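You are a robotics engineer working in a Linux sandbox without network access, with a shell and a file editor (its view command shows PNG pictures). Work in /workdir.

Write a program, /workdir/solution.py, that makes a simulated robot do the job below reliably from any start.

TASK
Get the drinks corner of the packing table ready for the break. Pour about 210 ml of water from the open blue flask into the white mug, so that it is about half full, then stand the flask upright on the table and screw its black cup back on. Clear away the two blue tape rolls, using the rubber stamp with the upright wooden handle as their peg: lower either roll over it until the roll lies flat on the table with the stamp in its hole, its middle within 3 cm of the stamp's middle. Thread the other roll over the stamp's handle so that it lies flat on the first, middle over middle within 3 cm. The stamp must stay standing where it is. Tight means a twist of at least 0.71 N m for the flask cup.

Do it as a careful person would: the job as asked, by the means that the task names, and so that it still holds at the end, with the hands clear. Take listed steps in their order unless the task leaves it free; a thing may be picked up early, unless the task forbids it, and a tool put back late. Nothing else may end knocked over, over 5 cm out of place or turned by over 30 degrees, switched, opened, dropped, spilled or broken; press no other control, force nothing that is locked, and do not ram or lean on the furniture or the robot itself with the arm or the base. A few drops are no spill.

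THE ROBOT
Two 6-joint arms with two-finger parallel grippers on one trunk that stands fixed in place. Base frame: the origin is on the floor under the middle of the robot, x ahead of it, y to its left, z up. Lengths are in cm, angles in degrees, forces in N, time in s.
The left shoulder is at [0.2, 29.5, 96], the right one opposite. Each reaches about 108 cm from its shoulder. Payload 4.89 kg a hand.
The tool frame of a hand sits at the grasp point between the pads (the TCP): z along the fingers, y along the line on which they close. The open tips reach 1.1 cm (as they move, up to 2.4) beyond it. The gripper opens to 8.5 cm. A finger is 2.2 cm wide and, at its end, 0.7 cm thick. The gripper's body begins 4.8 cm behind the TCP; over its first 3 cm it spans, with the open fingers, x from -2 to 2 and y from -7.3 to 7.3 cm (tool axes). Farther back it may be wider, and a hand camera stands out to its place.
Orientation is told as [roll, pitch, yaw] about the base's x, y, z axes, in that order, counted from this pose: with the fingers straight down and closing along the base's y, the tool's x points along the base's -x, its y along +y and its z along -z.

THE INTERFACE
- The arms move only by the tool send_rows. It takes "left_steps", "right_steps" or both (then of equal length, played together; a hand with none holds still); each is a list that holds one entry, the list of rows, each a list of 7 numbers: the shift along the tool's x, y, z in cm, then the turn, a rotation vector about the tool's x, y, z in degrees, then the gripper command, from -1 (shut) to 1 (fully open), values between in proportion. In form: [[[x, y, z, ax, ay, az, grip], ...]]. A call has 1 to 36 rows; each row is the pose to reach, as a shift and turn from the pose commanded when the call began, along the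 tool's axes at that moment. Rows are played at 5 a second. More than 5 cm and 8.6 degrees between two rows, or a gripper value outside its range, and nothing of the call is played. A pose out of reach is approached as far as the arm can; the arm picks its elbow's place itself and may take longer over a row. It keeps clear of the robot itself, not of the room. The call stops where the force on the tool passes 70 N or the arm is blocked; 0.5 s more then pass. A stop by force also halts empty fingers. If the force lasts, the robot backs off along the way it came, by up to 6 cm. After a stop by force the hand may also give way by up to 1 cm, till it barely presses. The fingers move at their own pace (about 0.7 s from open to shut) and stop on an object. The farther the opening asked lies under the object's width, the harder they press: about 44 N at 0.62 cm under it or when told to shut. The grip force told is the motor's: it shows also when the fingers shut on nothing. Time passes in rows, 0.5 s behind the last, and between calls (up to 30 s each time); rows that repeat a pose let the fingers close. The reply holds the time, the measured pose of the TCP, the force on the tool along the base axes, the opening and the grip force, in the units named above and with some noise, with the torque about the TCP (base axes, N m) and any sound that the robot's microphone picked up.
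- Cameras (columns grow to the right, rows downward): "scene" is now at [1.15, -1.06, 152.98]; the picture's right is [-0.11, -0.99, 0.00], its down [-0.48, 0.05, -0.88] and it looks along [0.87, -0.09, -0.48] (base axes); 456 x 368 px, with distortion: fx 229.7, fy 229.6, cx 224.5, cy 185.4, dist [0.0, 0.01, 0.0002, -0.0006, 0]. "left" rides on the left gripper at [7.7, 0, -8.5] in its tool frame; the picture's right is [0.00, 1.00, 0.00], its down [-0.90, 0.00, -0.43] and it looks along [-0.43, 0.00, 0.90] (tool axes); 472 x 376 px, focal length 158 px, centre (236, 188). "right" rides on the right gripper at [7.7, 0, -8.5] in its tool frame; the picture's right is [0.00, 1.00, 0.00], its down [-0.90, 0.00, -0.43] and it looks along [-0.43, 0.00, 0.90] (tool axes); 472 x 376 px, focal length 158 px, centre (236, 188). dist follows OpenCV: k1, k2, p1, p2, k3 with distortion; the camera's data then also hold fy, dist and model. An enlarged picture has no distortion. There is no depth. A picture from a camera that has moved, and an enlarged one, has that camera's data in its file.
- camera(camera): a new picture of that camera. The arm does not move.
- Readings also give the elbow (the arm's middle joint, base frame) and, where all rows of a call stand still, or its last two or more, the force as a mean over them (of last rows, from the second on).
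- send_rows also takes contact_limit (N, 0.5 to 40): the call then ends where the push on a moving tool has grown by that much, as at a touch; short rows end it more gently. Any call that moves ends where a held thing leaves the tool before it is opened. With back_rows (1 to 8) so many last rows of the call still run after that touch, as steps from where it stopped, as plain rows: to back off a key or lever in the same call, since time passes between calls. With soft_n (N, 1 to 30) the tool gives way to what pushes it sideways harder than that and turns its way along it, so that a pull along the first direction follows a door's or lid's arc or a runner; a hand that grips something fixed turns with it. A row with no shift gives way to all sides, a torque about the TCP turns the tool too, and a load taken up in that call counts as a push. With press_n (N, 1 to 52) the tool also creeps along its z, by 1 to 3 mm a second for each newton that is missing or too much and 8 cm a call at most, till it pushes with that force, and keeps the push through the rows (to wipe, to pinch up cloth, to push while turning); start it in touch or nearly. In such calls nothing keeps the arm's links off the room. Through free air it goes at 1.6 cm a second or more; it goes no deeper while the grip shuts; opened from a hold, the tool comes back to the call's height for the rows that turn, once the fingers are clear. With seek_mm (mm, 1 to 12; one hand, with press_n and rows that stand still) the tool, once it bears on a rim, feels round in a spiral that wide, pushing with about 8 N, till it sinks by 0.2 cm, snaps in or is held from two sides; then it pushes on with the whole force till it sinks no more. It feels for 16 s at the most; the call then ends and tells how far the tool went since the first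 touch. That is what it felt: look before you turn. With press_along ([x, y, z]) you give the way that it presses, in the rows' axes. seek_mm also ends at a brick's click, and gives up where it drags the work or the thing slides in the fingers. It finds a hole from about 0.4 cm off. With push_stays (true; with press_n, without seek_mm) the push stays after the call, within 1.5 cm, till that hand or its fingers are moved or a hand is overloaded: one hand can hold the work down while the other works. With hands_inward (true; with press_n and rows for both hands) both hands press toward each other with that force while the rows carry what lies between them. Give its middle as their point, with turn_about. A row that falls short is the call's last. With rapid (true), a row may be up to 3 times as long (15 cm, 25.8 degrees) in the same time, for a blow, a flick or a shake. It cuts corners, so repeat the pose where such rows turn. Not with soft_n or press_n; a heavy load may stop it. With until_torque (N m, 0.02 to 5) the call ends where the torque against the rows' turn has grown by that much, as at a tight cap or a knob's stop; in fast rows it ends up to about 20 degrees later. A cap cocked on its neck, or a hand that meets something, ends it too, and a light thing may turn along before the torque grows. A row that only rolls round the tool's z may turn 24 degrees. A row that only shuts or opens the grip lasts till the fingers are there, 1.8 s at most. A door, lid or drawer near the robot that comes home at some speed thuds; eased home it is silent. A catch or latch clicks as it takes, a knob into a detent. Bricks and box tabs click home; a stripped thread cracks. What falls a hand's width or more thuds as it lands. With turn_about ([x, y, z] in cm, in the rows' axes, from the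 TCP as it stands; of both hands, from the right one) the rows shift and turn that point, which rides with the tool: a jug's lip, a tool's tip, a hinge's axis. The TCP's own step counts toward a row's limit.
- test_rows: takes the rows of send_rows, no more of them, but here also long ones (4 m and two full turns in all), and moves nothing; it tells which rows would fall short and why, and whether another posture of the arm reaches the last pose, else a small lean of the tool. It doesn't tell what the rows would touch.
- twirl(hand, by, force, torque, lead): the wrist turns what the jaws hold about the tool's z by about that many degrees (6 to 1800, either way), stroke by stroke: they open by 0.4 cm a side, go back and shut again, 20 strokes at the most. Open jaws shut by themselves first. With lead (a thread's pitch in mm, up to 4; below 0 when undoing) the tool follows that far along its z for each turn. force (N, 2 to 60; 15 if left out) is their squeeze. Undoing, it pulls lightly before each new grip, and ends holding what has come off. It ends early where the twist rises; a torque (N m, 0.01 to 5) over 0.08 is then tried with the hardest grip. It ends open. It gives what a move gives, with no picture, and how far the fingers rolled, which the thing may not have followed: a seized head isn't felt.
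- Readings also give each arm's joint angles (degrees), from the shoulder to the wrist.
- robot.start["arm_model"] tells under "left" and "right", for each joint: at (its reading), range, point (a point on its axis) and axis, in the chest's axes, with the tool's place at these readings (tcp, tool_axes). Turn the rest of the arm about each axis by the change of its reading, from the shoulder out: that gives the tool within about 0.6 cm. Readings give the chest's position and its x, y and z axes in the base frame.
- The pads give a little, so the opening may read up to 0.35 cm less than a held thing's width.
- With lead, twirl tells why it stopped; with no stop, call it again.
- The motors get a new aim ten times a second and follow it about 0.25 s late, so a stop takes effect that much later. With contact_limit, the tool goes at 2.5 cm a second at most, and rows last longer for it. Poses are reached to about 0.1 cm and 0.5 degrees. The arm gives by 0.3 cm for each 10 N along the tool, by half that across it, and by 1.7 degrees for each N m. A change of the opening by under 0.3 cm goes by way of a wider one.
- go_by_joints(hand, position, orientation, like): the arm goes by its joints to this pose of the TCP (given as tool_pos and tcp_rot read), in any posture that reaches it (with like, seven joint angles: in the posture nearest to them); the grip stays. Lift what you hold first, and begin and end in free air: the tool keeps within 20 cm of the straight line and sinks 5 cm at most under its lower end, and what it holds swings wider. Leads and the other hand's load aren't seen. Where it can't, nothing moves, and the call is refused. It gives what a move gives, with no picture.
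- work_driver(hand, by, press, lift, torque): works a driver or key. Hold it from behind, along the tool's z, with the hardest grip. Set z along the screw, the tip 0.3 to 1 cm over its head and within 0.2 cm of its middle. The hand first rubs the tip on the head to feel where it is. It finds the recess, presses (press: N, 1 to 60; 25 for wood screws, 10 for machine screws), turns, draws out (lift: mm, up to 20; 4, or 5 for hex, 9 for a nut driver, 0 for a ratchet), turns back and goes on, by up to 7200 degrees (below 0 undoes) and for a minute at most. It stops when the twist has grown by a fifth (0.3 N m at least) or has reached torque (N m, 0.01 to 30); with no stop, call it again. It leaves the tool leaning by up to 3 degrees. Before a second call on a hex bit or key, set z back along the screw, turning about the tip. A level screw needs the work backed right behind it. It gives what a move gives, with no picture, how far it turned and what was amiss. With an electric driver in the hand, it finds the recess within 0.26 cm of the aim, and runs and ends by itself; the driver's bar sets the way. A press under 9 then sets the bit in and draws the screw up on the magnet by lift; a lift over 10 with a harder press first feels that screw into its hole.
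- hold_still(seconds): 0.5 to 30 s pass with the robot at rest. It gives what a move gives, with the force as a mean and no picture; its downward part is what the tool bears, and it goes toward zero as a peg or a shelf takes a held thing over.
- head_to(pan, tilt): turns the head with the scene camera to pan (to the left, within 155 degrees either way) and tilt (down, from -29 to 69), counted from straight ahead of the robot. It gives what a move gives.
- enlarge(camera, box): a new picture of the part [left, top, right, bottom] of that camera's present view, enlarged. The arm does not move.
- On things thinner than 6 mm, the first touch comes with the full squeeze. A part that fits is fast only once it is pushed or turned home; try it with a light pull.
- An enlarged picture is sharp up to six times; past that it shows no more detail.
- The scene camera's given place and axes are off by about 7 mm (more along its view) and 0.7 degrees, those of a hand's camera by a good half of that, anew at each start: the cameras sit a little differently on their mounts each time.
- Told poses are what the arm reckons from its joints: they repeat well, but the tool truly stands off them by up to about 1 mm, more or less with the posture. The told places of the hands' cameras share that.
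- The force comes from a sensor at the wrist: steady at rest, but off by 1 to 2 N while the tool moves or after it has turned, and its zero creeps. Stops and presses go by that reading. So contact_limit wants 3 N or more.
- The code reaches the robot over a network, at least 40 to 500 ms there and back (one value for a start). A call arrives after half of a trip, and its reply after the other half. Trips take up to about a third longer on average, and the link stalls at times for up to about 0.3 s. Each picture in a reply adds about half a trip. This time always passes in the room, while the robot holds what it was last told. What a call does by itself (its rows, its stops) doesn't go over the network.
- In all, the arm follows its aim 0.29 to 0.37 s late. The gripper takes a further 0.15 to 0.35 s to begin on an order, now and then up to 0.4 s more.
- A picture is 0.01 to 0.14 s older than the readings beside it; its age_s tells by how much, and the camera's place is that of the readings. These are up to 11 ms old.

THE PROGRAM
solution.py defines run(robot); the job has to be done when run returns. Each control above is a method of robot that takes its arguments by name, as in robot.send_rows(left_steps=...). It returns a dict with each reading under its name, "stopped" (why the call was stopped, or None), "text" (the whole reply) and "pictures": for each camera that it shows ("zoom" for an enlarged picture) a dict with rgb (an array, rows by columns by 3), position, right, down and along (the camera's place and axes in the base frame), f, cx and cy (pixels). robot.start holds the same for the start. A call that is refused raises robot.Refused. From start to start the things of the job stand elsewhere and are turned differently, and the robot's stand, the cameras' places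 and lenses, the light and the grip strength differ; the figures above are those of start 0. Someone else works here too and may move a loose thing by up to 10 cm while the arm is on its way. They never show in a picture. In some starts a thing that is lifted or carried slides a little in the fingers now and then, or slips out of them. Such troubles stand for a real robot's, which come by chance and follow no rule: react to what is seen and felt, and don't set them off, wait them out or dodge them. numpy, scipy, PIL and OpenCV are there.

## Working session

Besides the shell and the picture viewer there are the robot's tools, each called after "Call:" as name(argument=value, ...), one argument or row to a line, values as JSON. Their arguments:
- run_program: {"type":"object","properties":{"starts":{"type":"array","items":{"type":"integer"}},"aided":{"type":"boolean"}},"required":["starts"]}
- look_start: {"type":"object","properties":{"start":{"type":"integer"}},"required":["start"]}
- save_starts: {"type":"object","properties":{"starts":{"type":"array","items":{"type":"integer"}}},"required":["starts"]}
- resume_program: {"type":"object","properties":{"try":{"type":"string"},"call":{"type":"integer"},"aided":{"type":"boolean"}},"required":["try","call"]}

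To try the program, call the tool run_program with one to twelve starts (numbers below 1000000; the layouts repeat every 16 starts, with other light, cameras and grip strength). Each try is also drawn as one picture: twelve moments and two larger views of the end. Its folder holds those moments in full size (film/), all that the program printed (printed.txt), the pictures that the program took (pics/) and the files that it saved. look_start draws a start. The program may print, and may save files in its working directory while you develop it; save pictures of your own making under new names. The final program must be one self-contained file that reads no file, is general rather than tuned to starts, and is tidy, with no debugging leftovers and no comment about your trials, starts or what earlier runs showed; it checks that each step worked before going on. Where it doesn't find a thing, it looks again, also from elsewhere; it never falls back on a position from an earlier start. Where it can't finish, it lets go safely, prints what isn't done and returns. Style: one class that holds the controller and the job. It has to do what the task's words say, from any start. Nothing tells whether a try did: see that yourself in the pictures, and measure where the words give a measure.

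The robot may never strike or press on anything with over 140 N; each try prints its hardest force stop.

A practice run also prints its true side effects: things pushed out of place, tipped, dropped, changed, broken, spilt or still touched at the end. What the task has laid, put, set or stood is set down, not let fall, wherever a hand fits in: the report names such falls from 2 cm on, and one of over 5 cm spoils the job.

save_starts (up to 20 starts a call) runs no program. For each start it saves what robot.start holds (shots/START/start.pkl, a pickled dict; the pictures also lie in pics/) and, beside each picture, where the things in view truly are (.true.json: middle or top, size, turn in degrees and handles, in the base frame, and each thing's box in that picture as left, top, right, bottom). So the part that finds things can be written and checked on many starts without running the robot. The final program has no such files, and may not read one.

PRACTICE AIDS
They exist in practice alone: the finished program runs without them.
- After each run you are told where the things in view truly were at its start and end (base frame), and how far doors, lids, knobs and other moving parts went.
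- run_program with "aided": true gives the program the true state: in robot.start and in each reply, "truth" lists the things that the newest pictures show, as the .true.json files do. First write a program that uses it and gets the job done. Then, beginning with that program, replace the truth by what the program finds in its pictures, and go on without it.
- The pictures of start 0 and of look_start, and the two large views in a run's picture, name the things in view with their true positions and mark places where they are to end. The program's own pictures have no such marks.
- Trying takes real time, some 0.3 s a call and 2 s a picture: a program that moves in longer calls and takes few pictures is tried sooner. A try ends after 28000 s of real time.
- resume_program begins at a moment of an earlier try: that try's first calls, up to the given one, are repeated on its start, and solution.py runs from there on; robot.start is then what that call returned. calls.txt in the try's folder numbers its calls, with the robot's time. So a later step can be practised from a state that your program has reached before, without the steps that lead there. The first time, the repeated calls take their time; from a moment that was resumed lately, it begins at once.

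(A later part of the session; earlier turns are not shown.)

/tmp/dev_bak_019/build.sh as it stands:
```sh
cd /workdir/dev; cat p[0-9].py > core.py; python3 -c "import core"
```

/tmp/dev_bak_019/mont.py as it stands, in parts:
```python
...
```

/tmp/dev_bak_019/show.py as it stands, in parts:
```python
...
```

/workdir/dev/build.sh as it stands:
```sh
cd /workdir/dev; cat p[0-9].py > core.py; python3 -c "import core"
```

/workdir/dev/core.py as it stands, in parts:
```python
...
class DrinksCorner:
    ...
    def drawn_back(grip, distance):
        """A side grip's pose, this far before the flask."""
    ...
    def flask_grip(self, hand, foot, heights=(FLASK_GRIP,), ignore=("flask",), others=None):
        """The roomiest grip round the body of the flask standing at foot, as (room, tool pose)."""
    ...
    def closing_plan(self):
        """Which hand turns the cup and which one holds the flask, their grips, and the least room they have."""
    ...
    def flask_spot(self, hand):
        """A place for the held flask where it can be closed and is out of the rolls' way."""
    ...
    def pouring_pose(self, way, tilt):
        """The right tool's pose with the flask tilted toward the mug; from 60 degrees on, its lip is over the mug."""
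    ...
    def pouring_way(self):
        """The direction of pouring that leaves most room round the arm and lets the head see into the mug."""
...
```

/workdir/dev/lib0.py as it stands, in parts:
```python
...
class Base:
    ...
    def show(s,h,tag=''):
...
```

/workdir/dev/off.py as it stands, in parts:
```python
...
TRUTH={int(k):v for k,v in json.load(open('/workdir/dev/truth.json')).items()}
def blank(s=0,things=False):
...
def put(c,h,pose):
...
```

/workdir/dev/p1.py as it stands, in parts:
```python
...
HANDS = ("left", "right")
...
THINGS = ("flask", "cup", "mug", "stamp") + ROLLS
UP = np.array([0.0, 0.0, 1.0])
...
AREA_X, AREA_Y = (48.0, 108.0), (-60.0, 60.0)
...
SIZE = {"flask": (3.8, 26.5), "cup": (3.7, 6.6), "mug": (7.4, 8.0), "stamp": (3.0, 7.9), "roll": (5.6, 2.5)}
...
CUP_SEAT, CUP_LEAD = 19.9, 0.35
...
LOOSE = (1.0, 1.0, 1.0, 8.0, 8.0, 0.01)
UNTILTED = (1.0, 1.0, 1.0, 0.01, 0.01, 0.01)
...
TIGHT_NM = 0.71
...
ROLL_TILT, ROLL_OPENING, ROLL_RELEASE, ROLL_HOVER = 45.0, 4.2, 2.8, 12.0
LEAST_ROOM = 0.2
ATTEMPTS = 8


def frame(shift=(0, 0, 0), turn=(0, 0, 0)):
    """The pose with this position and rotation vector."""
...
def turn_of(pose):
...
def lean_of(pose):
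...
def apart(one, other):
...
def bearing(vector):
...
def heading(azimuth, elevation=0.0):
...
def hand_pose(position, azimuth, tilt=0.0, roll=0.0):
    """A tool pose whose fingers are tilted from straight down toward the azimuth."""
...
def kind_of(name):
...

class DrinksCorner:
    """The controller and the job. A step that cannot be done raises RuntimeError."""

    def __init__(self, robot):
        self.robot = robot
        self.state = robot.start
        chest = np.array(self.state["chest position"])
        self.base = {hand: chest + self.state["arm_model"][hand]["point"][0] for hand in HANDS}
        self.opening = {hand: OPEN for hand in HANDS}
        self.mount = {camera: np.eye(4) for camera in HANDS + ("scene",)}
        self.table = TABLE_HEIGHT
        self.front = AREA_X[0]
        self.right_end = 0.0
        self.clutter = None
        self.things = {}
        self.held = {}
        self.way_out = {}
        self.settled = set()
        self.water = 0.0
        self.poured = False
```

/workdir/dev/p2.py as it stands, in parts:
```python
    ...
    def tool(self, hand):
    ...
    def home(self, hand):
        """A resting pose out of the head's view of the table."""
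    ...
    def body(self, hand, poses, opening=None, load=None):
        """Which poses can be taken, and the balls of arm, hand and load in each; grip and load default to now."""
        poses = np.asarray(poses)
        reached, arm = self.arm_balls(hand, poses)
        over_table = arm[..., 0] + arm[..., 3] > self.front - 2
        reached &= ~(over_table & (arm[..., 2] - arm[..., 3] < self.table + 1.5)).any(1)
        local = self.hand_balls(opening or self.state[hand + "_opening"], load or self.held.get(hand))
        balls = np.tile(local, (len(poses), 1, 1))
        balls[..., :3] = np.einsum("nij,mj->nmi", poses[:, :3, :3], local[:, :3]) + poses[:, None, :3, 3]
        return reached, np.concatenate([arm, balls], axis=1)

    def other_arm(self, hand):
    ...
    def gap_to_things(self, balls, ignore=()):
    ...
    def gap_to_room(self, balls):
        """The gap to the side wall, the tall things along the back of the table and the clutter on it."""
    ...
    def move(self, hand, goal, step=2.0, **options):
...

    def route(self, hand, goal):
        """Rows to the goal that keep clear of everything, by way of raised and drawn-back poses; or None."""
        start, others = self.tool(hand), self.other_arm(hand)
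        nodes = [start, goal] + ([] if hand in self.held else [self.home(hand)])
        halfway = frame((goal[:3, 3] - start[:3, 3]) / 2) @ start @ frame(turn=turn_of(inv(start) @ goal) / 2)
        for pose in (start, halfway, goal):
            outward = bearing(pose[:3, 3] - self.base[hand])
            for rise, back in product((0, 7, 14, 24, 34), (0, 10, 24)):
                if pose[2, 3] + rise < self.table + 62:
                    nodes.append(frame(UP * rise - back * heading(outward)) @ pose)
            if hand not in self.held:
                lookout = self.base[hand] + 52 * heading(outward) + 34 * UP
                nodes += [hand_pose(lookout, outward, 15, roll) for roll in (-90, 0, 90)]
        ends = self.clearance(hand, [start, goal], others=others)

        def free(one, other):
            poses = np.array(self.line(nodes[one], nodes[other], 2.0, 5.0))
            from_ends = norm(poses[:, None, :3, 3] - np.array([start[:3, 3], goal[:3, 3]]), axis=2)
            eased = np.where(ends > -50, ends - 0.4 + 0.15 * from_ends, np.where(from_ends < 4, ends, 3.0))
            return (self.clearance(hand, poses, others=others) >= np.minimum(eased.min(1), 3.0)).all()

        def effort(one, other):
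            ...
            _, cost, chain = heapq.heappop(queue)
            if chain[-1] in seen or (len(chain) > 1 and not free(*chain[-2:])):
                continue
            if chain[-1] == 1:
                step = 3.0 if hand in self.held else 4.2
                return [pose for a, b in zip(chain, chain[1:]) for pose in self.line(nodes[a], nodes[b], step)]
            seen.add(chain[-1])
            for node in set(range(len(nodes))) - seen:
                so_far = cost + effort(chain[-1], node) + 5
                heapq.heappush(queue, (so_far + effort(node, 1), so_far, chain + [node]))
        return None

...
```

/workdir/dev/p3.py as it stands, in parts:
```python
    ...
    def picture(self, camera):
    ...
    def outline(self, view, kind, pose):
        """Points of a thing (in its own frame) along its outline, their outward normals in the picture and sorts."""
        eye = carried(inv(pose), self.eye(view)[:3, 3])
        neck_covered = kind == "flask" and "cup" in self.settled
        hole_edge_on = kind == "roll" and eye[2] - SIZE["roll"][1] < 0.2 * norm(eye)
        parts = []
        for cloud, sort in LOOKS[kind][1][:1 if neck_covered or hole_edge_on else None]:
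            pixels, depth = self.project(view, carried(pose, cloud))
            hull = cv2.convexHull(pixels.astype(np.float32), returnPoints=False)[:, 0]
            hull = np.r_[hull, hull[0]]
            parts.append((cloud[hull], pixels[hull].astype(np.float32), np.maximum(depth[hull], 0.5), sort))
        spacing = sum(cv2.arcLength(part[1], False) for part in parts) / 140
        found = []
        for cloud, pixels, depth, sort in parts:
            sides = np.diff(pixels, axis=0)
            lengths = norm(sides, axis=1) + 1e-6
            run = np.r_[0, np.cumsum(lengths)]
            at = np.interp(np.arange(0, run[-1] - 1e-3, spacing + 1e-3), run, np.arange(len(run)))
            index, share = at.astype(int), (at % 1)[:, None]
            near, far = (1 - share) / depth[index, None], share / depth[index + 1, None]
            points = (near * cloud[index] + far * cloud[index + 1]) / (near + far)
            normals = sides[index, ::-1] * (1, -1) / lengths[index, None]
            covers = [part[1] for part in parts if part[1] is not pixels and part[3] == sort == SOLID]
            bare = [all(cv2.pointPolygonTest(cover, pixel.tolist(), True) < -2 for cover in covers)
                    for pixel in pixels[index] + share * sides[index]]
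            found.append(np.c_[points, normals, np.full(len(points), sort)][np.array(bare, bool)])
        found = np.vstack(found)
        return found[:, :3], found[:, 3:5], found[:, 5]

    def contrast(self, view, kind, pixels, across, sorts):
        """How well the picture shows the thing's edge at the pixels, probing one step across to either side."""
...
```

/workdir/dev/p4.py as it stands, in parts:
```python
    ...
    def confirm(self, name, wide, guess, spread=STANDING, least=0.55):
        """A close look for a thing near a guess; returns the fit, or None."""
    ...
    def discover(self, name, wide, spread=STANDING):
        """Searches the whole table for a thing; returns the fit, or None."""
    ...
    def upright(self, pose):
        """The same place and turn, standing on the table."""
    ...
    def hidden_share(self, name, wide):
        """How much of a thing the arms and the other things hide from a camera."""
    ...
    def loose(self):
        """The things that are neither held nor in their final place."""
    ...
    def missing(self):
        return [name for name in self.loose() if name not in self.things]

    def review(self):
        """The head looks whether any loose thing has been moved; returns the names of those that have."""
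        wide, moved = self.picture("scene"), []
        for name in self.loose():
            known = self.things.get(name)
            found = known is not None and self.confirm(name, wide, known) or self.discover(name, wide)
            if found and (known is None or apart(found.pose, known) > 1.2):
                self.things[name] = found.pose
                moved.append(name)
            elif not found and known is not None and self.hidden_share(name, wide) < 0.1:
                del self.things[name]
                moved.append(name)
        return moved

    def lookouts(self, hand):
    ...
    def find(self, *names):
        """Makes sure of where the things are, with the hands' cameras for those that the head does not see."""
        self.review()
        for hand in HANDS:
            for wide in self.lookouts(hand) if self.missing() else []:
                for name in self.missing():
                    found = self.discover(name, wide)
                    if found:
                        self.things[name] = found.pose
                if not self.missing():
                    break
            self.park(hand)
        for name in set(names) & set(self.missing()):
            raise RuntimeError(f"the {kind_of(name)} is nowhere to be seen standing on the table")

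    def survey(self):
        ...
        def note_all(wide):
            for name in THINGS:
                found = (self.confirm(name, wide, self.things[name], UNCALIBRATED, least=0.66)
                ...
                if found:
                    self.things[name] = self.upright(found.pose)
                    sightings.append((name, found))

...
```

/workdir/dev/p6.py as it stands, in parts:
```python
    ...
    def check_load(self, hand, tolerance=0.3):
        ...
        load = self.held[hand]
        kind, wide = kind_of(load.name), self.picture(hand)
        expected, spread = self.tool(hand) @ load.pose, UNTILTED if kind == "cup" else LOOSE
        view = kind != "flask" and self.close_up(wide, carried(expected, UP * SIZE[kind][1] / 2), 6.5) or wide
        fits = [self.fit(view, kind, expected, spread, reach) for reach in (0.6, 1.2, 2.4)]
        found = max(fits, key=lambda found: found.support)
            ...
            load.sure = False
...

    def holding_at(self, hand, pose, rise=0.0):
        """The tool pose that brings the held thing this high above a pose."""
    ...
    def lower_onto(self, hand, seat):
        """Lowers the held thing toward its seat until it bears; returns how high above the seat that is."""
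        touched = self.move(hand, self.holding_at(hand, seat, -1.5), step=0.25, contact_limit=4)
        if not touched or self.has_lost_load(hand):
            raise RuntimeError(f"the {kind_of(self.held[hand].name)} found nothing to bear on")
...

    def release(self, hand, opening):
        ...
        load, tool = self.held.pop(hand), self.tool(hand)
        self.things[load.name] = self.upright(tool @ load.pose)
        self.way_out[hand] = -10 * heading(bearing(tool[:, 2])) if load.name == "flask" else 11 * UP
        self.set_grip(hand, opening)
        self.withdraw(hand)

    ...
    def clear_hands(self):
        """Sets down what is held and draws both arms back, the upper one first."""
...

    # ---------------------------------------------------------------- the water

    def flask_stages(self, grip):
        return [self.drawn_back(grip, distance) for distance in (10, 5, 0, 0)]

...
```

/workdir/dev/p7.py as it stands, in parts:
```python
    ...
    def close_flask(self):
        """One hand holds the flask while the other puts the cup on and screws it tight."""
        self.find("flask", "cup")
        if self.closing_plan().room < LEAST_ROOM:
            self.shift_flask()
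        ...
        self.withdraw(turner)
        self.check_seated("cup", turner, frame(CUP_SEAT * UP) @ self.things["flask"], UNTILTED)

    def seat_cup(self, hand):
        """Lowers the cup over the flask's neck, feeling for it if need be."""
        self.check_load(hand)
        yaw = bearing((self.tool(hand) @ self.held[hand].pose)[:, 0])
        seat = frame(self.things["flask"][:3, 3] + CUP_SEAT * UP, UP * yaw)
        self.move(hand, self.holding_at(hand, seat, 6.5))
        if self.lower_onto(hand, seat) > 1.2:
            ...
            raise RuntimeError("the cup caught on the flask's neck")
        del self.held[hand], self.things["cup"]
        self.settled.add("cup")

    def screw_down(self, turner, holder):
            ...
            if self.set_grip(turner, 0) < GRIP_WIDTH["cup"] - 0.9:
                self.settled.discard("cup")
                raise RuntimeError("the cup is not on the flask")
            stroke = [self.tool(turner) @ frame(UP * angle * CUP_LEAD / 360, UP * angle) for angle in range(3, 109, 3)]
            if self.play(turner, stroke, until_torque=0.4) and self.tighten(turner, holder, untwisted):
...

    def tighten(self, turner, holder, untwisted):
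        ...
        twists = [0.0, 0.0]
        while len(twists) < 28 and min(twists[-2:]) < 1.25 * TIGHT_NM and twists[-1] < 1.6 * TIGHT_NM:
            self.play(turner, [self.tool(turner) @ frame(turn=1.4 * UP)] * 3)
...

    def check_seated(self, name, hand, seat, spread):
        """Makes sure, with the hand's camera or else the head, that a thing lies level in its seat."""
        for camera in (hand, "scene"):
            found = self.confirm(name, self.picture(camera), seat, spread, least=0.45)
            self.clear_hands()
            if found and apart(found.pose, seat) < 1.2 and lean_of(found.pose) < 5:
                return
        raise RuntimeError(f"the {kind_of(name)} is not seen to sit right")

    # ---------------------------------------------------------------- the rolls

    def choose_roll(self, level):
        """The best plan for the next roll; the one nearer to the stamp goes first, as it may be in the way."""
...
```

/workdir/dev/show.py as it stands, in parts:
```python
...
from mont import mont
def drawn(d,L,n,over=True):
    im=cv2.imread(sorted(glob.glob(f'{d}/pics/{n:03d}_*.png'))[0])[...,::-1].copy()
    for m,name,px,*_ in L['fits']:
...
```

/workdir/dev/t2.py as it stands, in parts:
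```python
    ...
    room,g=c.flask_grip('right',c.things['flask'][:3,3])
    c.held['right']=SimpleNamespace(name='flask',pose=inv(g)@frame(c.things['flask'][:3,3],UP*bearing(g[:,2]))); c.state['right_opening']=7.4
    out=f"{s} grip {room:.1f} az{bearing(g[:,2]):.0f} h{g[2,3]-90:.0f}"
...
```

```bash
cd /workdir && grep -E "confirm flask|> find|stack_roll|close_flask" runs/020_start43/out.txt | cut -c1-130 | tail -32; python3 dev/show.py 020_start43 3 1 367 368 382; grep -h "confirm flask scene" runs/020*/out.txt | sed 's/.*sup //' | cut -c1-4 | sort -n | tr '\n' ' '
```

```text
[188 188s]   confirm flask right [ 60.68 -35.58  90.13] lean 0.0 yaw -17 sup 0.73 err [-0.02  0.02  0.18]
[189 192s] > find flask
[191 192s]   confirm flask scene [ 60.55 -35.5   90.15] lean 0.0 yaw -17 sup 0.86 err [-0.15  0.1   0.2 ]
[197 195s] > close_flask
[197 195s]  > find flask cup
[199 195s]    confirm flask scene [ 60.54 -35.5   90.15] lean 0.0 yaw -17 sup 0.85 err [-0.16  0.1   0.2 ]
[219 224s]   confirm flask left [ 60.56 -35.5   90.15] lean 0.0 yaw -17 sup 0.82 err [-0.14  0.1   0.2 ]
[222 228s]   confirm flask left [ 60.54 -35.52  90.15] lean 0.0 yaw -17 sup 0.81 err [-0.16  0.08  0.2 ]
[225 231s]   confirm flask left [ 60.52 -35.49  90.15] lean 0.0 yaw -17 sup 0.88 err [-0.18  0.11  0.2 ]
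[272 348s] > stack_roll 0
[272 348s]  > find stamp roll 1 roll 2
[274 348s]    confirm flask NOT SEEN [0.32]
[278 348s]    confirm flask NOT SEEN [0.33]
[289 357s]   confirm flask NOT SEEN [0.58]
[290 357s]   confirm flask NOT SEEN [0.53]
[297 363s]   confirm flask left [ 60.42 -35.24  90.14] lean 0.0 yaw 0 sup 0.81 err [-0.08  0.26  0.19]
[325 415s] > stack_roll 1
[325 415s]  > find stamp roll 1 roll 2
[327 415s]    confirm flask NOT SEEN [0.33]
[331 415s]    confirm flask NOT SEEN [0.33]
[341 424s]   confirm flask NOT SEEN [0.56]
[342 424s]   confirm flask NOT SEEN [0.54]
[343 424s]   confirm flask NOT SEEN [0.23]
[350 431s]   confirm flask left [ 60.42 -35.24  90.14] lean 0.0 yaw -0 sup 0.81 err [-0.08  0.26  0.19]
[366 458s] > stack_roll 1
[366 458s]  > find stamp roll 1 roll 2
[368 458s]    confirm flask NOT SEEN [0.34]
[372 458s]    confirm flask NOT SEEN [0.33]
[382 466s]   confirm flask NOT SEEN [0.57]
[383 466s]   confirm flask NOT SEEN [0.5]
[384 466s]   confirm flask NOT SEEN [0.24]
[391 473s]   confirm flask left [ 60.41 -35.23  90.14] lean 0.0 yaw -0 sup 0.81 err [-0.09  0.27  0.19]
0.69 0.71 0.72 0.74 0.74 0.74 0.74 0.74 0.75 0.75 0.76 0.76 0.76 0.77 0.77 0.77 0.77 0.77 0.77 0.77 0.77 0.77 0.77 0.78 0.78 0.78 0.78 0.78 0.78 0.78 0.78 0.78 0.79 0.79 0.79 0.79 0.79 0.79 0.79 0.79 0.79 0.79 0.79 0.80 0.80 0.80 0.80 0.80 0.80 0.80 0.81 0.81 0.81 0.82 0.82 0.82 0.82 0.82 0.82 0.82 0.83 0.83 0.83 0.83 0.83 0.83 0.84 0.84 0.84 0.84 0.84 0.84 0.84 0.84 0.84 0.85 0.85 0.85 0.85 0.85 0.86 0.86 0.86 0.86 0.86 0.86 0.86 0.86 0.87 0.87 0.87 0.88 
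```

View /tmp/m.png

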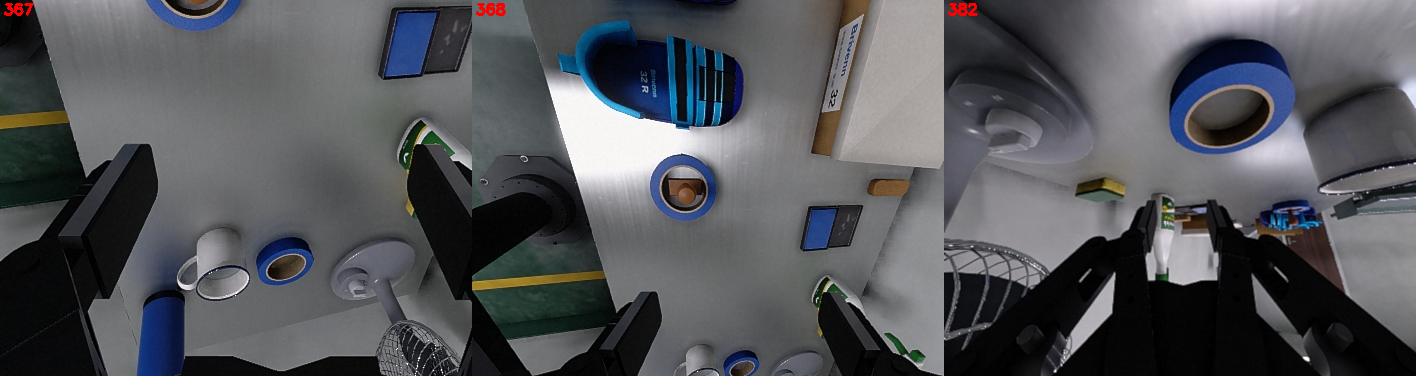

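```bash
cd /workdir && python3 - <<'E'
s=open('dev/show.py').read()
s=s.replace("im=cv2.imread(sorted(glob.glob(f'{d}/pics/{n:03d}_*.png'))[0])[...,::-1].copy()","im=cv2.imread(files(d)[n])[...,::-1].copy()")
s=s.replace("def drawn","""def files(d):
    calls=[int(l.split()[0]) for l in open(d+'/calls.txt') if l.split()[3] in('camera','enlarge')]
    fs=[f for f in sorted(glob.glob(d+'/pics/*.png')) if '/000_' not in f]; assert len(fs)==len(calls),(len(fs),len(calls))
    return dict(zip(calls,fs))
def drawn""")
open('dev/show.py','w').write(s)
E
python3 dev/show.py 020_start43 3 1 367 368 382
```

```text
(no output)
```

View /tmp/m.png

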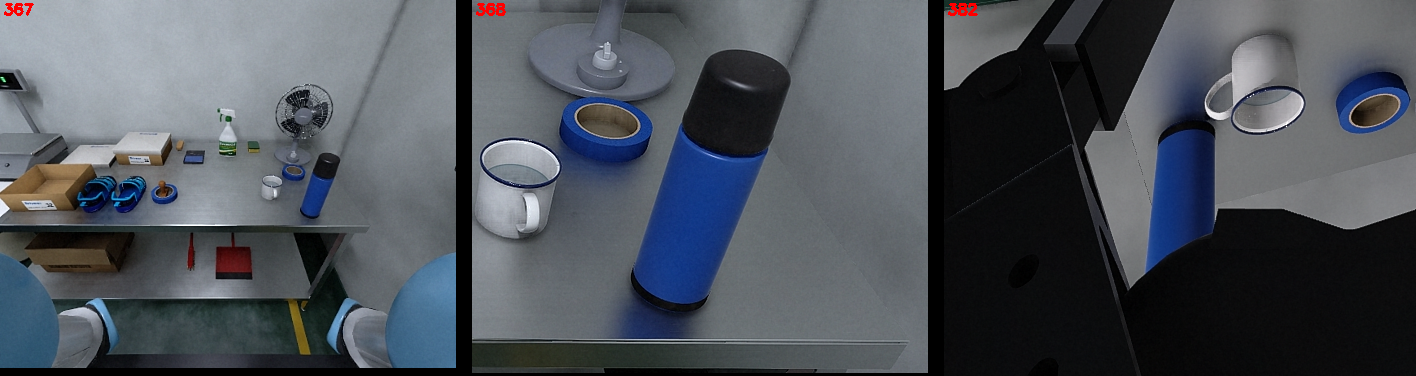

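```bash
cd /workdir && python3 dev/show.py 020_start37 2 1.5 351 357 358 361; grep -h -B1 "roll . down at" runs/020*/out.txt | grep STOP | sed 's/.*in row \([0-9]*\).*/\1/' | tr '\n' ' '
```

```text
5 33 6 33 7 32 4 32 6 32 7 33 7 33 7 33 7 33 7 33 7 34 6 33 
```

View /tmp/m.png

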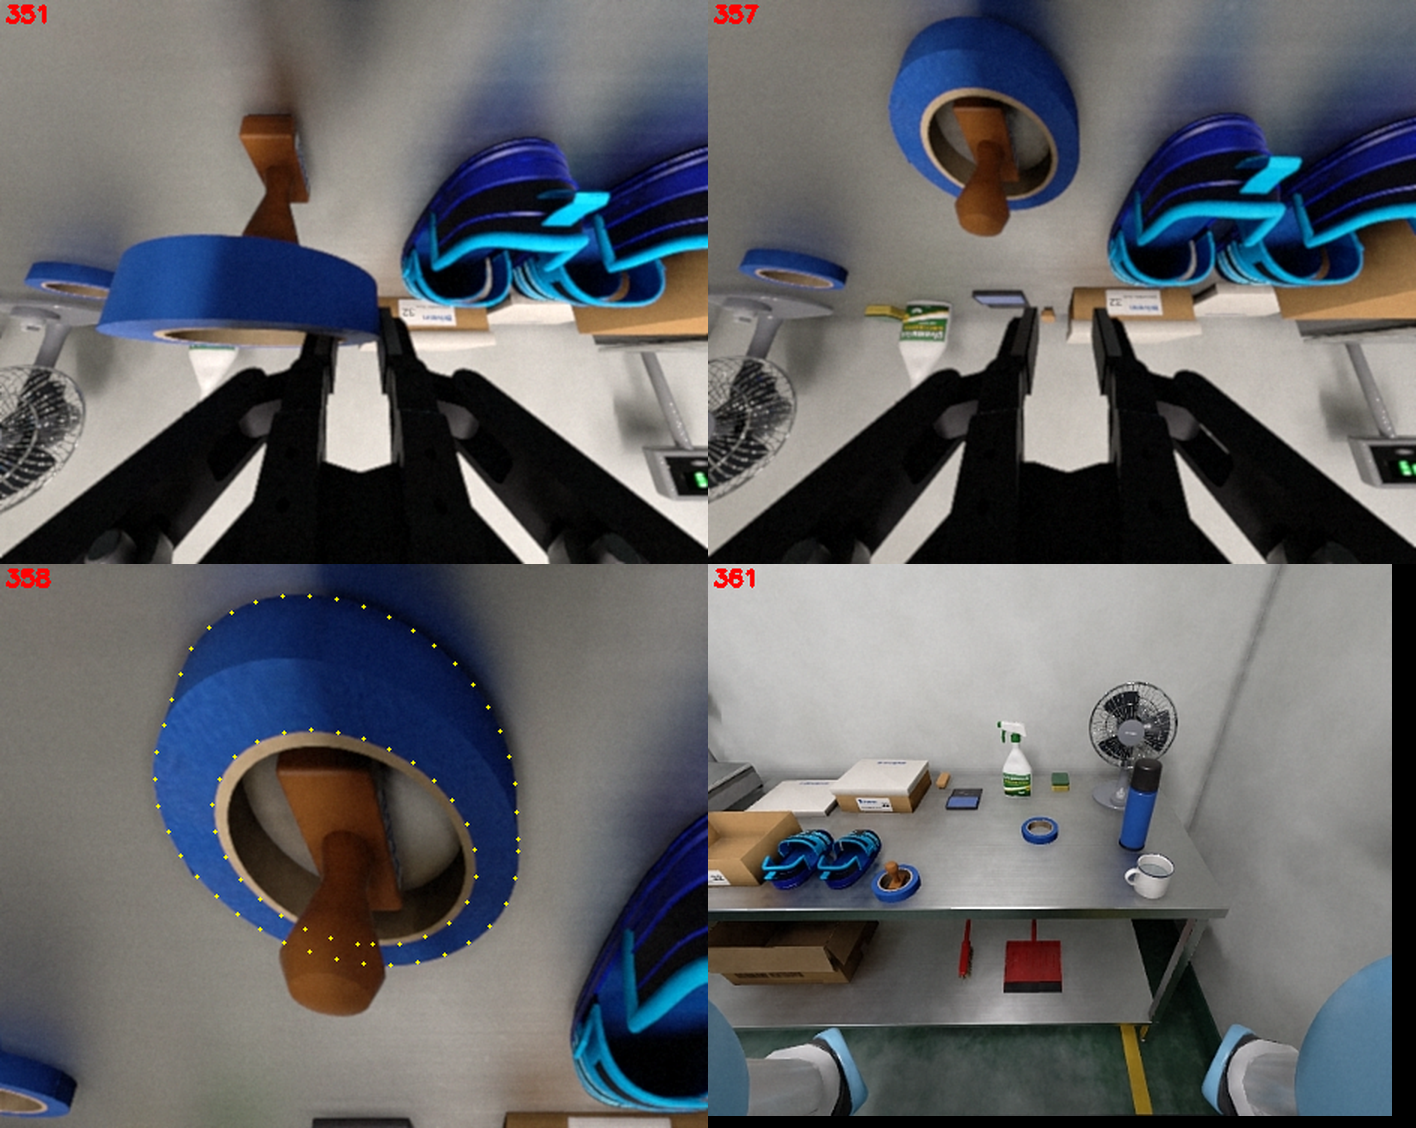

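```bash
cd /workdir/dev && cat > ed.py <<'E'
def sub(f,a,b,n=1):
    f='/workdir/dev/'+f; s=open(f).read(); assert s.count(a)>=1,(f,a); open(f,'w').write(s.replace(a,b) if n==0 else s.replace(a,b,n))
E
python3 - <<'E'
from ed import sub
sub('p3.py','''        neck_covered = kind == "flask" and "cup" in self.settled
''','')
sub('p3.py',"[:1 if neck_covered or hole_edge_on else None]","[:1 if hole_edge_on else None]")
sub('p3.py','''        found = np.vstack(found)
''','''        found = np.vstack(found)
        if kind == "flask" and "cup" in self.settled:
            found = found[found[:, 2] < CUP_SEAT - 1]
''')
sub('p1.py',"        self.things = {}\n","        self.things = {}\n        self.unseen = set(THINGS)\n")
sub('p1.py',"ATTEMPTS = 8","ATTEMPTS = 12")
sub('p4.py','''        return [name for name in self.loose() if name not in self.things]

    def review(self):
        """The head looks whether any loose thing has been moved; returns the names of those that have."""
        wide, moved = self.picture("scene"), []
        for name in self.loose():
            known = self.things.get(name)
            found = known is not None and self.confirm(name, wide, known) or self.discover(name, wide)
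            if found and (known is None or apart(found.pose, known) > 1.2):
                self.things[name] = found.pose
                moved.append(name)
            elif not found and known is not None and self.hidden_share(name, wide) < 0.1:
                del self.things[name]
                moved.append(name)
        return moved
''','''        return [name for name in self.loose() if name in self.unseen]

    def note(self, name, pose):
        self.things[name] = pose
        self.unseen.discard(name)

    def review(self):
        """The head looks whether any loose thing has been moved. The last place of a lost one is still kept clear."""
        wide = self.picture("scene")
        for name in self.loose():
            found = name in self.things and self.confirm(name, wide, self.things[name]) or self.discover(name, wide)
            if found and (name in self.unseen or apart(found.pose, self.things[name]) > MOVED):
                self.note(name, found.pose)
            elif not found and name in self.things and self.hidden_share(name, wide) < 0.1:
                self.unseen.add(name)
''')
sub('p1.py',"LEAST_ROOM = 0.2\n","LEAST_ROOM = 0.2\nMOVED = 1.2\n")
sub('p4.py',"""                        self.things[name] = found.pose
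                if not self.missing""","""                        self.note(name, found.pose)
                if not self.missing""")
sub('p4.py',"""                    self.things[name] = self.upright(found.pose)
                    sightings""","""                    self.note(name, self.upright(found.pose))
                    sightings""")
sub('p6.py',"""            del self.things[name]
            raise""","""            self.unseen.add(name)
            raise""")
sub('p6.py',"""        self.things[name] = self.upright(found.pose)
        if apart(found.pose, known) > 1.2:""","""        self.note(name, self.upright(found.pose))
        if apart(found.pose, known) > MOVED:""")
sub('p6.py','''        self.things[load.name] = self.upright(tool @ load.pose)
''','''        self.things[load.name] = self.upright(tool @ load.pose)
        self.unseen.add(load.name)
''')
sub('p6.py',"(10, 5, 0, 0)","(10, 7.5, 5, 2.5, 0, 0)")
sub('p6.py','''        """Lowers the held thing toward its seat until it bears; returns how high above the seat that is."""
        touched = self.move(hand, self.holding_at(hand, seat, -1.5), step=0.25, contact_limit=4)
''','''        """Lowers the held thing toward its seat until it is twice felt to bear; returns how high above that is."""
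        touched = all(self.move(hand, self.holding_at(hand, seat, -1.5), step=0.25, contact_limit=4) for _ in range(2))
''')
sub('p7.py',"min(twists[-2:]) < 1.25 * TIGHT_NM and twists[-1] < 1.6 * TIGHT_NM","min(twists[-2:]) < 1.35 * TIGHT_NM and twists[-1] < 1.6 * TIGHT_NM")
sub('p7.py','''        self.find("flask", "cup")
        if self.closing_plan''','''        self.find("flask")
        if "cup" in self.missing() and self.is_seated("cup", "scene", self.cup_seat()):
            self.settle_cup()
        self.require("cup")
        if self.closing_plan''')
sub('p7.py','''        self.check_seated("cup", turner, frame(CUP_SEAT * UP) @ self.things["flask"], UNTILTED)
''','''        self.check_seated("cup", turner, self.cup_seat())

    def cup_seat(self):
        return frame(self.things["flask"][:3, 3] + CUP_SEAT * UP)

    def settle_cup(self):
        """From now on the cup counts as part of the flask."""
        self.things.pop("cup", None)
        self.settled.add("cup")
''')
sub('p7.py','''        yaw = bearing((self.tool(hand) @ self.held[hand].pose)[:, 0])
        seat = frame(self.things["flask"][:3, 3] + CUP_SEAT * UP, UP * yaw)
''','''        seat = self.cup_seat() @ frame(turn=UP * bearing((self.tool(hand) @ self.held[hand].pose)[:, 0]))
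''')
sub('p7.py','''        del self.held[hand], self.things["cup"]
        self.settled.add("cup")
''','''        del self.held[hand]
        self.settle_cup()
''')
sub('p7.py','''                self.settled.discard("cup")
''','''                self.settled.discard("cup")
                self.unseen.add("cup")
''')
sub('p7.py','''    def check_seated(self, name, hand, seat, spread):
        """Makes sure, with the hand's camera or else the head, that a thing lies level in its seat."""
        for camera in (hand, "scene"):
            found = self.confirm(name, self.picture(camera), seat, spread, least=0.45)
            self.clear_hands()
            if found and apart(found.pose, seat) < 1.2 and lean_of(found.pose) < 5:
                return
        raise RuntimeError(f"the {kind_of(name)} is not seen to sit right")

''','')
sub('p6.py','''    # ---------------------------------------------------------------- the water
''','''    def is_seated(self, name, camera, seat):
        found = self.confirm(name, self.picture(camera), seat, leeway_of(name), least=0.45)
        return bool(found) and apart(found.pose, seat) < MOVED and lean_of(found.pose) < 5

    def check_seated(self, name, hand, seat):
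        """Makes sure, with the hand's camera or else the head, that a thing lies level in its seat."""
        seen = self.is_seated(name, hand, seat)
        self.clear_hands()
        if not (seen or self.is_seated(name, "scene", seat)):
            raise RuntimeError(f"the {kind_of(name)} is not seen to sit right")

    # ---------------------------------------------------------------- the water
''')
sub('p6.py','''        expected, spread = self.tool(hand) @ load.pose, UNTILTED if kind == "cup" else LOOSE
''','''        expected = self.tool(hand) @ load.pose
''')
sub('p6.py',"expected, spread, reach)","expected, leeway_of(kind), reach)")
sub('p1.py','''class DrinksCorner:''','''def leeway_of(name):
    """How freely a thing off the table is fitted; the cup's outline is too round to tell its lean."""
    return UNTILTED if name == "cup" else LOOSE


class DrinksCorner:''')
sub('p4.py','''        for name in set(names) & set(self.missing()):
            raise RuntimeError(f"the {kind_of(name)} is nowhere to be seen standing on the table")
''','''        self.require(*names)

    def require(self, *names):
        for name in names:
            if name in self.missing():
                raise RuntimeError(f"the {kind_of(name)} is nowhere to be seen standing on the table")
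''')
sub('p2.py','''    def route(self, hand, goal):
        """Rows to the goal that keep clear of everything, by way of raised and drawn-back poses; or None."""
        start, others = self.tool(hand), self.other_arm(hand)
        nodes = [start, goal] + ([] if hand in self.held else [self.home(hand)])
        halfway = frame((goal[:3, 3] - start[:3, 3]) / 2) @ start @ frame(turn=turn_of(inv(start) @ goal) / 2)
        for pose in (start, halfway, goal):
            outward = bearing(pose[:3, 3] - self.base[hand])
            for rise, back in product((0, 7, 14, 24, 34), (0, 10, 24)):
                if pose[2, 3] + rise < self.table + 62:
                    nodes.append(frame(UP * rise - back * heading(outward)) @ pose)
            if hand not in self.held:
                lookout = self.base[hand] + 52 * heading(outward) + 34 * UP
                nodes += [hand_pose(lookout, outward, 15, roll) for roll in (-90, 0, 90)]
        ends =''','''    def waypoints(self, hand, start, goal):
        """Poses that a way may lead through: raised, drawn back, and with a load also off to the sides."""
        halfway = frame((goal[:3, 3] - start[:3, 3]) / 2) @ start @ frame(turn=turn_of(inv(start) @ goal) / 2)
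        poses = [] if hand in self.held else [self.home(hand)]
        for pose in (start, halfway, goal):
            outward = bearing(pose[:3, 3] - self.base[hand])
            shifts = [UP * rise - back * heading(outward) for rise, back in product((0, 7, 14, 24, 34), (0, 10, 24))]
            if hand not in self.held:
                lookout = self.base[hand] + 52 * heading(outward) + 34 * UP
                poses += [hand_pose(lookout, outward, 15, roll) for roll in (-90, 0, 90)]
            elif pose is not start:
                shifts += [14 * heading(azimuth) + UP * (level - pose[2, 3])
                           for azimuth, level in product(range(0, 360, 45), (start[2, 3], goal[2, 3]))]
            poses += [frame(shift) @ pose for shift in shifts if pose[2, 3] + shift[2] < self.table + 62]
        return poses

    def hazard(self, hand, start, goal):
        """The extra cost of carrying a load along a line: it is best kept low and over bare table."""
        if hand not in self.held:
            return 0.0
        load = self.held[hand]
        feet = np.linspace((start @ load.pose)[:3, 3], (goal @ load.pose)[:3, 3], 12)
        below = np.array([(x, y, self.table, SIZE[kind_of(load.name)][0] + 2) for x, y, _ in feet])
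        gap = np.min([self.gap_to_things(below), self.gap_to_room(below), below[:, 0] - below[:, 3] - self.front,
                      below[:, 1] - below[:, 3] - self.right_end], axis=0)
        return norm(feet[-1, :2] - feet[0, :2]) * np.mean(3 * (gap < 0) + 0.1 * (feet[:, 2] - self.table))

    def route(self, hand, goal):
        """Rows along the cheapest way to the goal that keeps clear of everything, or None."""
        start, others = self.tool(hand), self.other_arm(hand)
        nodes = [start, goal] + self.waypoints(hand, start, goal)
        ends =''')
sub('p2.py',"so_far = cost + effort(chain[-1], node) + 5\n","so_far = cost + 5 + effort(chain[-1], node) + self.hazard(hand, nodes[chain[-1]], nodes[node])\n")
E
sh build.sh; awk 'length>120{print FILENAME": "FNR}' p?.py
cat > mc.py <<'E'
# offline Monte-Carlo: planner feasibility and routes after things are displaced
from off import *
import collections
rng=np.random.default_rng(int(sys.argv[1])); what=sys.argv[2]; N=int(sys.argv[3]); verbose=len(sys.argv)>4
def corners(c,h,rows):
    P=np.array([(r@c.held[h].pose)[:3,3] for r in [c.tool(h)]+rows]); d=np.diff(P,axis=0); d/=norm(d,axis=1,keepdims=True)+1e-9
    k=[0]+[i+1 for i in range(len(d)-1) if d[i]@d[i+1]<.999]+[len(P)-1]; return ' '.join(str((P[i]-(0,0,90)).round().astype(int).tolist()) for i in k)
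def go(c,h,g,tag):
    t=time.time(); r=c.route(h,g)
    if r is None: raise RuntimeError('no route '+tag)
    if verbose and h in c.held: print('   ',tag,corners(c,h,r),round(time.time()-t,1))
    put(c,h,g)
def hold(c,h,name,grip,rise,w):
    pose=inv(grip)@frame(c.things[name][:3,3],UP*bearing(-grip[:,0])); c.held[h]=SimpleNamespace(name=name,pose=pose,origin=grip@pose); c.state[h+'_opening']=w; put(c,h,frame(rise*UP)@grip)
def displace(c,name,ty,far=10):
    for _ in range(200):
        p=frame(rng.uniform(3,far)*heading(rng.uniform(0,360)))@c.things[name]; r=SIZE[kind_of(name)][0] if name!='mug' else 5
        b=np.array([[*p[:2,3],90,r]])
        if min(norm(p[:2,3]-q[:2,3])-r-(SIZE[kind_of(n)][0] if n!='mug' else 5) for n,q in c.things.items() if n!=name)>1 and c.front+r+1<p[0,3]<c.front+42 and ty-94.5+r+1<p[1,3]<ty-4.5-r:
            c.things[name]=p; return
bad=collections.Counter()
for s in range(16):
  for it in range(N):
    c=blank(s,True); f=c.front; c.unseen=set()
    for h in HANDS: put(c,h,c.home(h))
    c.picture=lambda cam: SimpleNamespace(camera='scene',told=frame((1.5,0,152.5)))
    X,Y=np.meshgrid(np.arange(*AREA_X),np.arange(*AREA_Y),indexing='ij'); ty=TRUTH[s]['table'][1]; c.right_end=ty-94.5
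    c.clutter=ndimage.distance_transform_edt(~((X>f+3)&(X<f+33)&(Y>ty-3.5)))-.5
    if verbose: print(s)
    try:
        if what in('flask','mug'): displace(c,what,ty)
        room,g=c.flask_grip('right',c.things['flask'][:3,3])
        if room<LEAST_ROOM: raise RuntimeError('flask grip')
        go(c,'right',c.drawn_back(g,10),'to flask'); hold(c,'right','flask',g,4,7.4)
        w=c.pouring_way(); go(c,'right',c.pouring_pose(w,0),'to mug')
        g=c.flask_spot('right'); go(c,'right',c.holding_at('right',g,3),'to spot'); put(c,'right',c.drawn_back(c.holding_at('right',g),10)); c.held={}; c.things['flask']=g; c.state['right_opening']=8.5
        go(c,'right',c.home('right'),'park')
        if what=='cup': displace(c,'cup',ty,30)
        if what=='flask2': displace(c,'flask',ty)
        P=c.closing_plan()
        if P.room<LEAST_ROOM: raise RuntimeError('closing')
        go(c,P.turner,frame(9*UP)@P.pick,'to cup'); hold(c,P.turner,'cup',P.pick,5,7.3); go(c,P.turner,frame(8*UP)@P.turn,'cup over')
        go(c,P.holder,c.drawn_back(P.hold,10),'holder'); c.held={}; c.settle_cup(); c.state[P.turner+'_opening']=8.5
        for h in (P.holder,P.turner): go(c,h,c.home(h),'park2')
        for level in (0,1):
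            if what=='roll': displace(c,c.choose_roll(level).name,ty)
            p=c.choose_roll(level)
            if p.room<LEAST_ROOM: raise RuntimeError(f'roll room {level}')
            c.state[p.hand+'_opening']=4.2; go(c,p.hand,frame(9*UP)@p.grip,'to roll'); hold(c,p.hand,p.name,p.grip,5,2.0)
            go(c,p.hand,c.holding_at(p.hand,p.seat,ROLL_HOVER-2.5*level),'roll over'); c.held={}; c.settled.add(p.name); c.things[p.name]=p.seat
            put(c,p.hand,frame(11*UP)@p.lay); go(c,p.hand,c.home(p.hand),'park3')
    except RuntimeError as e:
        bad[str(e)]+=1; print(s,e,{n:p[:2,3].round().astype(int).tolist() for n,p in c.things.items()})
print(what,dict(bad),'of',16*N)
E
python3 mc.py 0 none 1 v | head -60
```

```text
0
    to mug [65, 5, 4] [64, -29, 10] [82, -43, 10] 1.1
    to spot [82, -43, 10] [65, -38, 3] [68, -14, 3] 0.3
    cup over [63, 15, 5] [66, 1, 16] [57, -5, 30] [68, -14, 28] 1.6
    roll over [78, 32, 5] [78, 32, 12] [74, 31, 12] [72, 31, 12] [71, 31, 12] [70, 31, 12] [68, 30, 12] [66, 29, 12] 0.5
    roll over [91, -6, 5] [76, 19, 12] [66, 29, 12] 1.1
1
    to mug [61, -15, 4] [60, -41, 4] [79, -47, 10] 0.6
    to spot [79, -47, 10] [62, -43, 3] [64, -18, 3] 0.3
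    cup over [63, 10, 5] [64, -4, 16] [64, -4, 30] [64, -19, 28] 1.0
    roll over [88, 16, 5] [79, 12, 16] [71, 9, 12] 0.8
    roll over [89, -7, 5] [81, -2, 12] [80, -1, 12] [80, 0, 12] [79, 1, 12] [78, 2, 12] [78, 3, 12] [77, 4, 12] [76, 5, 12] [75, 5, 12] [74, 6, 12] [73, 7, 12] [72, 8, 12] [71, 8, 12] 0.6
2
    to mug [79, -19, 4] [72, -25, 4] [68, -35, 4] [72, -45, 10] [84, -51, 10] 0.6
    to spot [84, -51, 10] [65, -47, 3] [66, -24, 3] 0.3
    cup over [68, 5, 5] [67, -9, 16] [67, -9, 30] [66, -24, 28] 1.0
    roll over [89, 6, 5] [78, 14, 12] [68, 24, 12] 0.9
    roll over [96, -13, 5] [78, 14, 5] [78, 14, 12] [68, 24, 12] 1.2
3
    to mug [58, -9, 4] [69, -23, 10] [60, -56, 17] [60, -56, 10] 1.6
    to spot [60, -56, 10] [76, -50, 10] [80, -40, 10] [72, -24, 3] 0.7
    cup over [63, 5, 5] [67, -9, 16] [67, -9, 30] [72, -23, 28] 1.3
    roll over [89, 24, 5] [83, 21, 22] [76, 17, 12] 0.4
    roll over [86, -16, 5] [76, 3, 12] [76, 17, 12] 1.1
4
    to mug [68, -10, 4] [68, -10, 11] [77, -15, 10] [81, -25, 10] [77, -35, 4] [66, -40, 10] 0.6
    to spot [66, -40, 10] [66, -40, 3] 0.1
    cup over [68, 10, 5] [81, -15, 5] [76, -30, 28] [66, -40, 35] [66, -40, 28] 1.5
    roll over [88, 12, 5] [82, 16, 16] [75, 19, 12] 0.7
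    roll over [93, -5, 5] [85, 9, 12] [75, 19, 12] 1.0
5
    to mug [68, 0, 4] [74, -12, 4] [74, -32, 10] [60, -44, 17] [60, -44, 10] 0.8
    to spot [60, -44, 10] [82, -31, 10] [75, -17, 3] 0.3
    cup over [63, 15, 5] [61, -6, 16] [61, -6, 30] [75, -17, 28] 1.5
    roll over [85, 16, 5] [70, 26, 12] [61, 36, 12] 0.9
    roll over [84, 0, 5] [70, 26, 12] [61, 36, 12] 0.7
6
    to mug [75, 24, 4] [75, 24, 11] [67, -27, 4] [69, -48, 10] [79, -58, 10] 0.9
    to spot [79, -58, 10] [74, -58, 3] [68, -43, 3] [68, -29, 3] 0.3
    cup over [63, 10, 5] [66, -10, 16] [68, -29, 35] [68, -29, 28] 0.9
    roll over [77, 8, 5] [82, 13, 16] [86, 18, 12] 0.5
    roll over [84, -10, 5] [85, 4, 16] [86, 18, 12] 0.9
7
    to mug [62, -10, 4] [57, -41, 10] [71, -52, 10] 1.3
    to spot [71, -52, 10] [66, -52, 10] [56, -39, 14] [61, -24, 3] 1.0
    cup over [63, 5, 5] [62, -9, 16] [62, -9, 30] [61, -24, 28] 1.0
    roll over [83, 9, 5] [83, 9, 12] [88, 19, 12] 0.6
    roll over [78, -15, 5] [79, 9, 12] [88, 19, 12] 0.8
8
    to mug [74, -15, 4] [70, -21, 10] [66, -56, 17] [66, -56, 10] 1.5
    to spot [66, -56, 10] [66, -40, 20] [66, -26, 10] [66, -24, 3] 0.7
    cup over [68, 5, 5] [67, -9, 16] [67, -9, 30] [66, -24, 28] 0.6
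    roll over [89, -15, 5] [89, -15, 12] [88, 0, 12] 0.4
    roll over [91, 19, 5] [88, 14, 12] [88, 0, 12] 0.9
9
    to mug [79, 7, 4] [78, -34, 4] [72, -55, 10] [58, -55, 10] 1.5
    to spot [58, -55, 10] [80, -40, 10] [75, -26, 3] 0.6
    cup over [63, 10, 5] [65, -16, 5] [65, -28, 35] [75, -26, 28] 1.7
    roll over [85, 28, 5] [85, 28, 12] [76, 16, 12] 0.6
    roll over [90, -7, 5] [86, 6, 12] [76, 16, 12] 0.9
```

```bash
cd /workdir/dev && python3 - <<'E'
from ed import sub
sub('p2.py',"return norm(feet[-1, :2] - feet[0, :2]) * np.mean(3 * (gap < 0) + 0.1 * (feet[:, 2] - self.table))","return norm(feet[-1] - feet[0]) * np.mean(3 * (gap < 0) + 0.15 * (feet[:, 2] - self.table))")
sub('mc.py',"d[i]@d[i+1]<.999","d[i]@d[i+1]<.97")
E
sh build.sh; export OMP_NUM_THREADS=1; (python3 mc.py 0 none 1 v | grep -E "cup|roll|none" | head -24) ; (timeout 500 python3 mc.py 1 roll 3 > /tmp/mc_roll.txt &  timeout 500 python3 mc.py 2 cup 3 > /tmp/mc_cup.txt; wait); cat /tmp/mc_roll.txt /tmp/mc_cup.txt
```

```text
    cup over [63, 15, 5] [66, 1, 16] [57, -5, 30] [68, -14, 28] 1.7
    roll over [78, 32, 5] [78, 32, 12] [66, 29, 12] 0.5
    roll over [91, -6, 5] [76, 19, 12] [66, 29, 12] 1.1
    cup over [63, 10, 5] [64, -4, 16] [64, -4, 30] [64, -19, 28] 1.2
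    roll over [88, 16, 5] [81, 19, 12] [71, 9, 12] 0.7
    roll over [89, -7, 5] [81, -2, 12] [71, 8, 12] 0.5
    cup over [68, 5, 5] [67, -9, 30] [66, -24, 28] 1.1
    roll over [89, 6, 5] [78, 14, 12] [68, 24, 12] 0.8
    roll over [96, -13, 5] [78, 14, 12] [68, 24, 12] 1.0
    cup over [63, 5, 5] [67, -9, 30] [72, -23, 28] 1.0
    roll over [89, 24, 5] [83, 21, 22] [76, 17, 12] 0.3
    roll over [86, -16, 5] [76, 3, 12] [76, 17, 12] 0.8
    cup over [68, 10, 5] [67, -15, 30] [66, -40, 28] 1.1
    roll over [88, 12, 5] [88, 12, 12] [75, 19, 12] 0.4
    roll over [93, -5, 5] [85, 9, 12] [75, 19, 12] 0.6
    cup over [63, 15, 5] [61, -6, 30] [75, -17, 28] 1.2
    roll over [85, 16, 5] [70, 26, 12] [61, 36, 12] 0.6
    roll over [84, 0, 5] [70, 26, 12] [61, 36, 12] 0.6
    cup over [63, 10, 5] [66, -10, 30] [68, -29, 28] 1.0
    roll over [77, 8, 5] [77, 8, 12] [86, 18, 12] 0.5
    roll over [84, -10, 5] [76, 8, 12] [86, 18, 12] 0.7
    cup over [63, 5, 5] [62, -9, 30] [61, -24, 28] 0.8
    roll over [83, 9, 5] [83, 9, 12] [88, 19, 12] 0.4
    roll over [78, -15, 5] [79, 9, 12] [88, 19, 12] 0.7
2 no route roll over {'mug': [84, -35], 'stamp': [68, 24], 'roll 1': [68, 24], 'roll 2': [100, -9], 'flask': [66, -24]}
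3 no route to roll {'mug': [64, -41], 'stamp': [77, 17], 'roll 1': [89, 18], 'roll 2': [86, -16], 'flask': [72, -24]}
roll {'no route roll over': 1, 'no route to roll': 1} of 48
0 closing {'cup': [71, 18], 'mug': [82, -27], 'stamp': [66, 29], 'roll 1': [78, 32], 'roll 2': [91, -6], 'flask': [68, -14]}
1 closing {'cup': [74, 25], 'mug': [79, -32], 'stamp': [71, 8], 'roll 1': [88, 16], 'roll 2': [89, -7], 'flask': [64, -18]}
1 closing {'cup': [68, 23], 'mug': [79, -32], 'stamp': [71, 8], 'roll 1': [88, 16], 'roll 2': [89, -7], 'flask': [64, -18]}
1 closing {'cup': [75, -7], 'mug': [79, -32], 'stamp': [71, 8], 'roll 1': [88, 16], 'roll 2': [89, -7], 'flask': [64, -18]}
2 closing {'cup': [82, -18], 'mug': [84, -35], 'stamp': [68, 24], 'roll 1': [89, 6], 'roll 2': [96, -13], 'flask': [66, -24]}
2 closing {'cup': [70, -14], 'mug': [84, -35], 'stamp': [68, 24], 'roll 1': [89, 6], 'roll 2': [96, -13], 'flask': [66, -24]}
3 closing {'cup': [68, 18], 'mug': [64, -41], 'stamp': [77, 17], 'roll 1': [89, 24], 'roll 2': [86, -16], 'flask': [72, -24]}
4 closing {'cup': [74, -17], 'mug': [66, -24], 'stamp': [75, 19], 'roll 1': [88, 12], 'roll 2': [93, -6], 'flask': [66, -40]}
5 closing {'cup': [69, 17], 'mug': [60, -29], 'stamp': [61, 36], 'roll 1': [84, 16], 'roll 2': [84, 0], 'flask': [75, -17]}
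5 closing {'cup': [74, 19], 'mug': [60, -29], 'stamp': [61, 36], 'roll 1': [84, 16], 'roll 2': [84, 0], 'flask': [75, -17]}
6 closing {'cup': [90, 3], 'mug': [84, -43], 'stamp': [86, 18], 'roll 1': [77, 8], 'roll 2': [84, -10], 'flask': [68, -29]}
7 closing {'cup': [65, -13], 'mug': [71, -37], 'stamp': [89, 19], 'roll 1': [83, 9], 'roll 2': [78, -15], 'flask': [61, -24]}
8 closing {'cup': [73, -9], 'mug': [70, -41], 'stamp': [89, 0], 'roll 1': [91, 19], 'roll 2': [89, -15], 'flask': [66, -24]}
8 closing {'cup': [76, 26], 'mug': [70, -41], 'stamp': [89, 0], 'roll 1': [91, 19], 'roll 2': [89, -15], 'flask': [66, -24]}
10 closing {'cup': [81, 0], 'mug': [71, -22], 'stamp': [77, 17], 'roll 1': [93, 0], 'roll 2': [94, -16], 'flask': [68, -44]}
10 closing {'cup': [79, 29], 'mug': [71, -22], 'stamp': [77, 17], 'roll 1': [93, 0], 'roll 2': [94, -16], 'flask': [68, -44]}
12 closing {'cup': [65, 6], 'mug': [80, -31], 'stamp': [79, 31], 'roll 1': [89, 28], 'roll 2': [97, -11], 'flask': [64, -18]}
12 closing {'cup': [92, 13], 'mug': [80, -31], 'stamp': [79, 31], 'roll 1': [89, 28], 'roll 2': [97, -11], 'flask': [64, -18]}
12 closing {'cup': [65, 32], 'mug': [80, -31], 'stamp': [79, 31], 'roll 1': [89, 28], 'roll 2': [97, -11], 'flask': [64, -18]}
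14 closing {'cup': [59, 29], 'mug': [62, -30], 'stamp': [82, 33], 'roll 1': [84, 11], 'roll 2': [83, -7], 'flask': [78, -32]}
15 closing {'cup': [92, 3], 'mug': [86, -25], 'stamp': [65, 26], 'roll 1': [86, 27], 'roll 2': [87, -6], 'flask': [64, -29]}
15 closing {'cup': [71, 14], 'mug': [86, -25], 'stamp': [65, 26], 'roll 1': [86, 27], 'roll 2': [87, -6], 'flask': [64, -29]}
cup {'closing': 22} of 48
```

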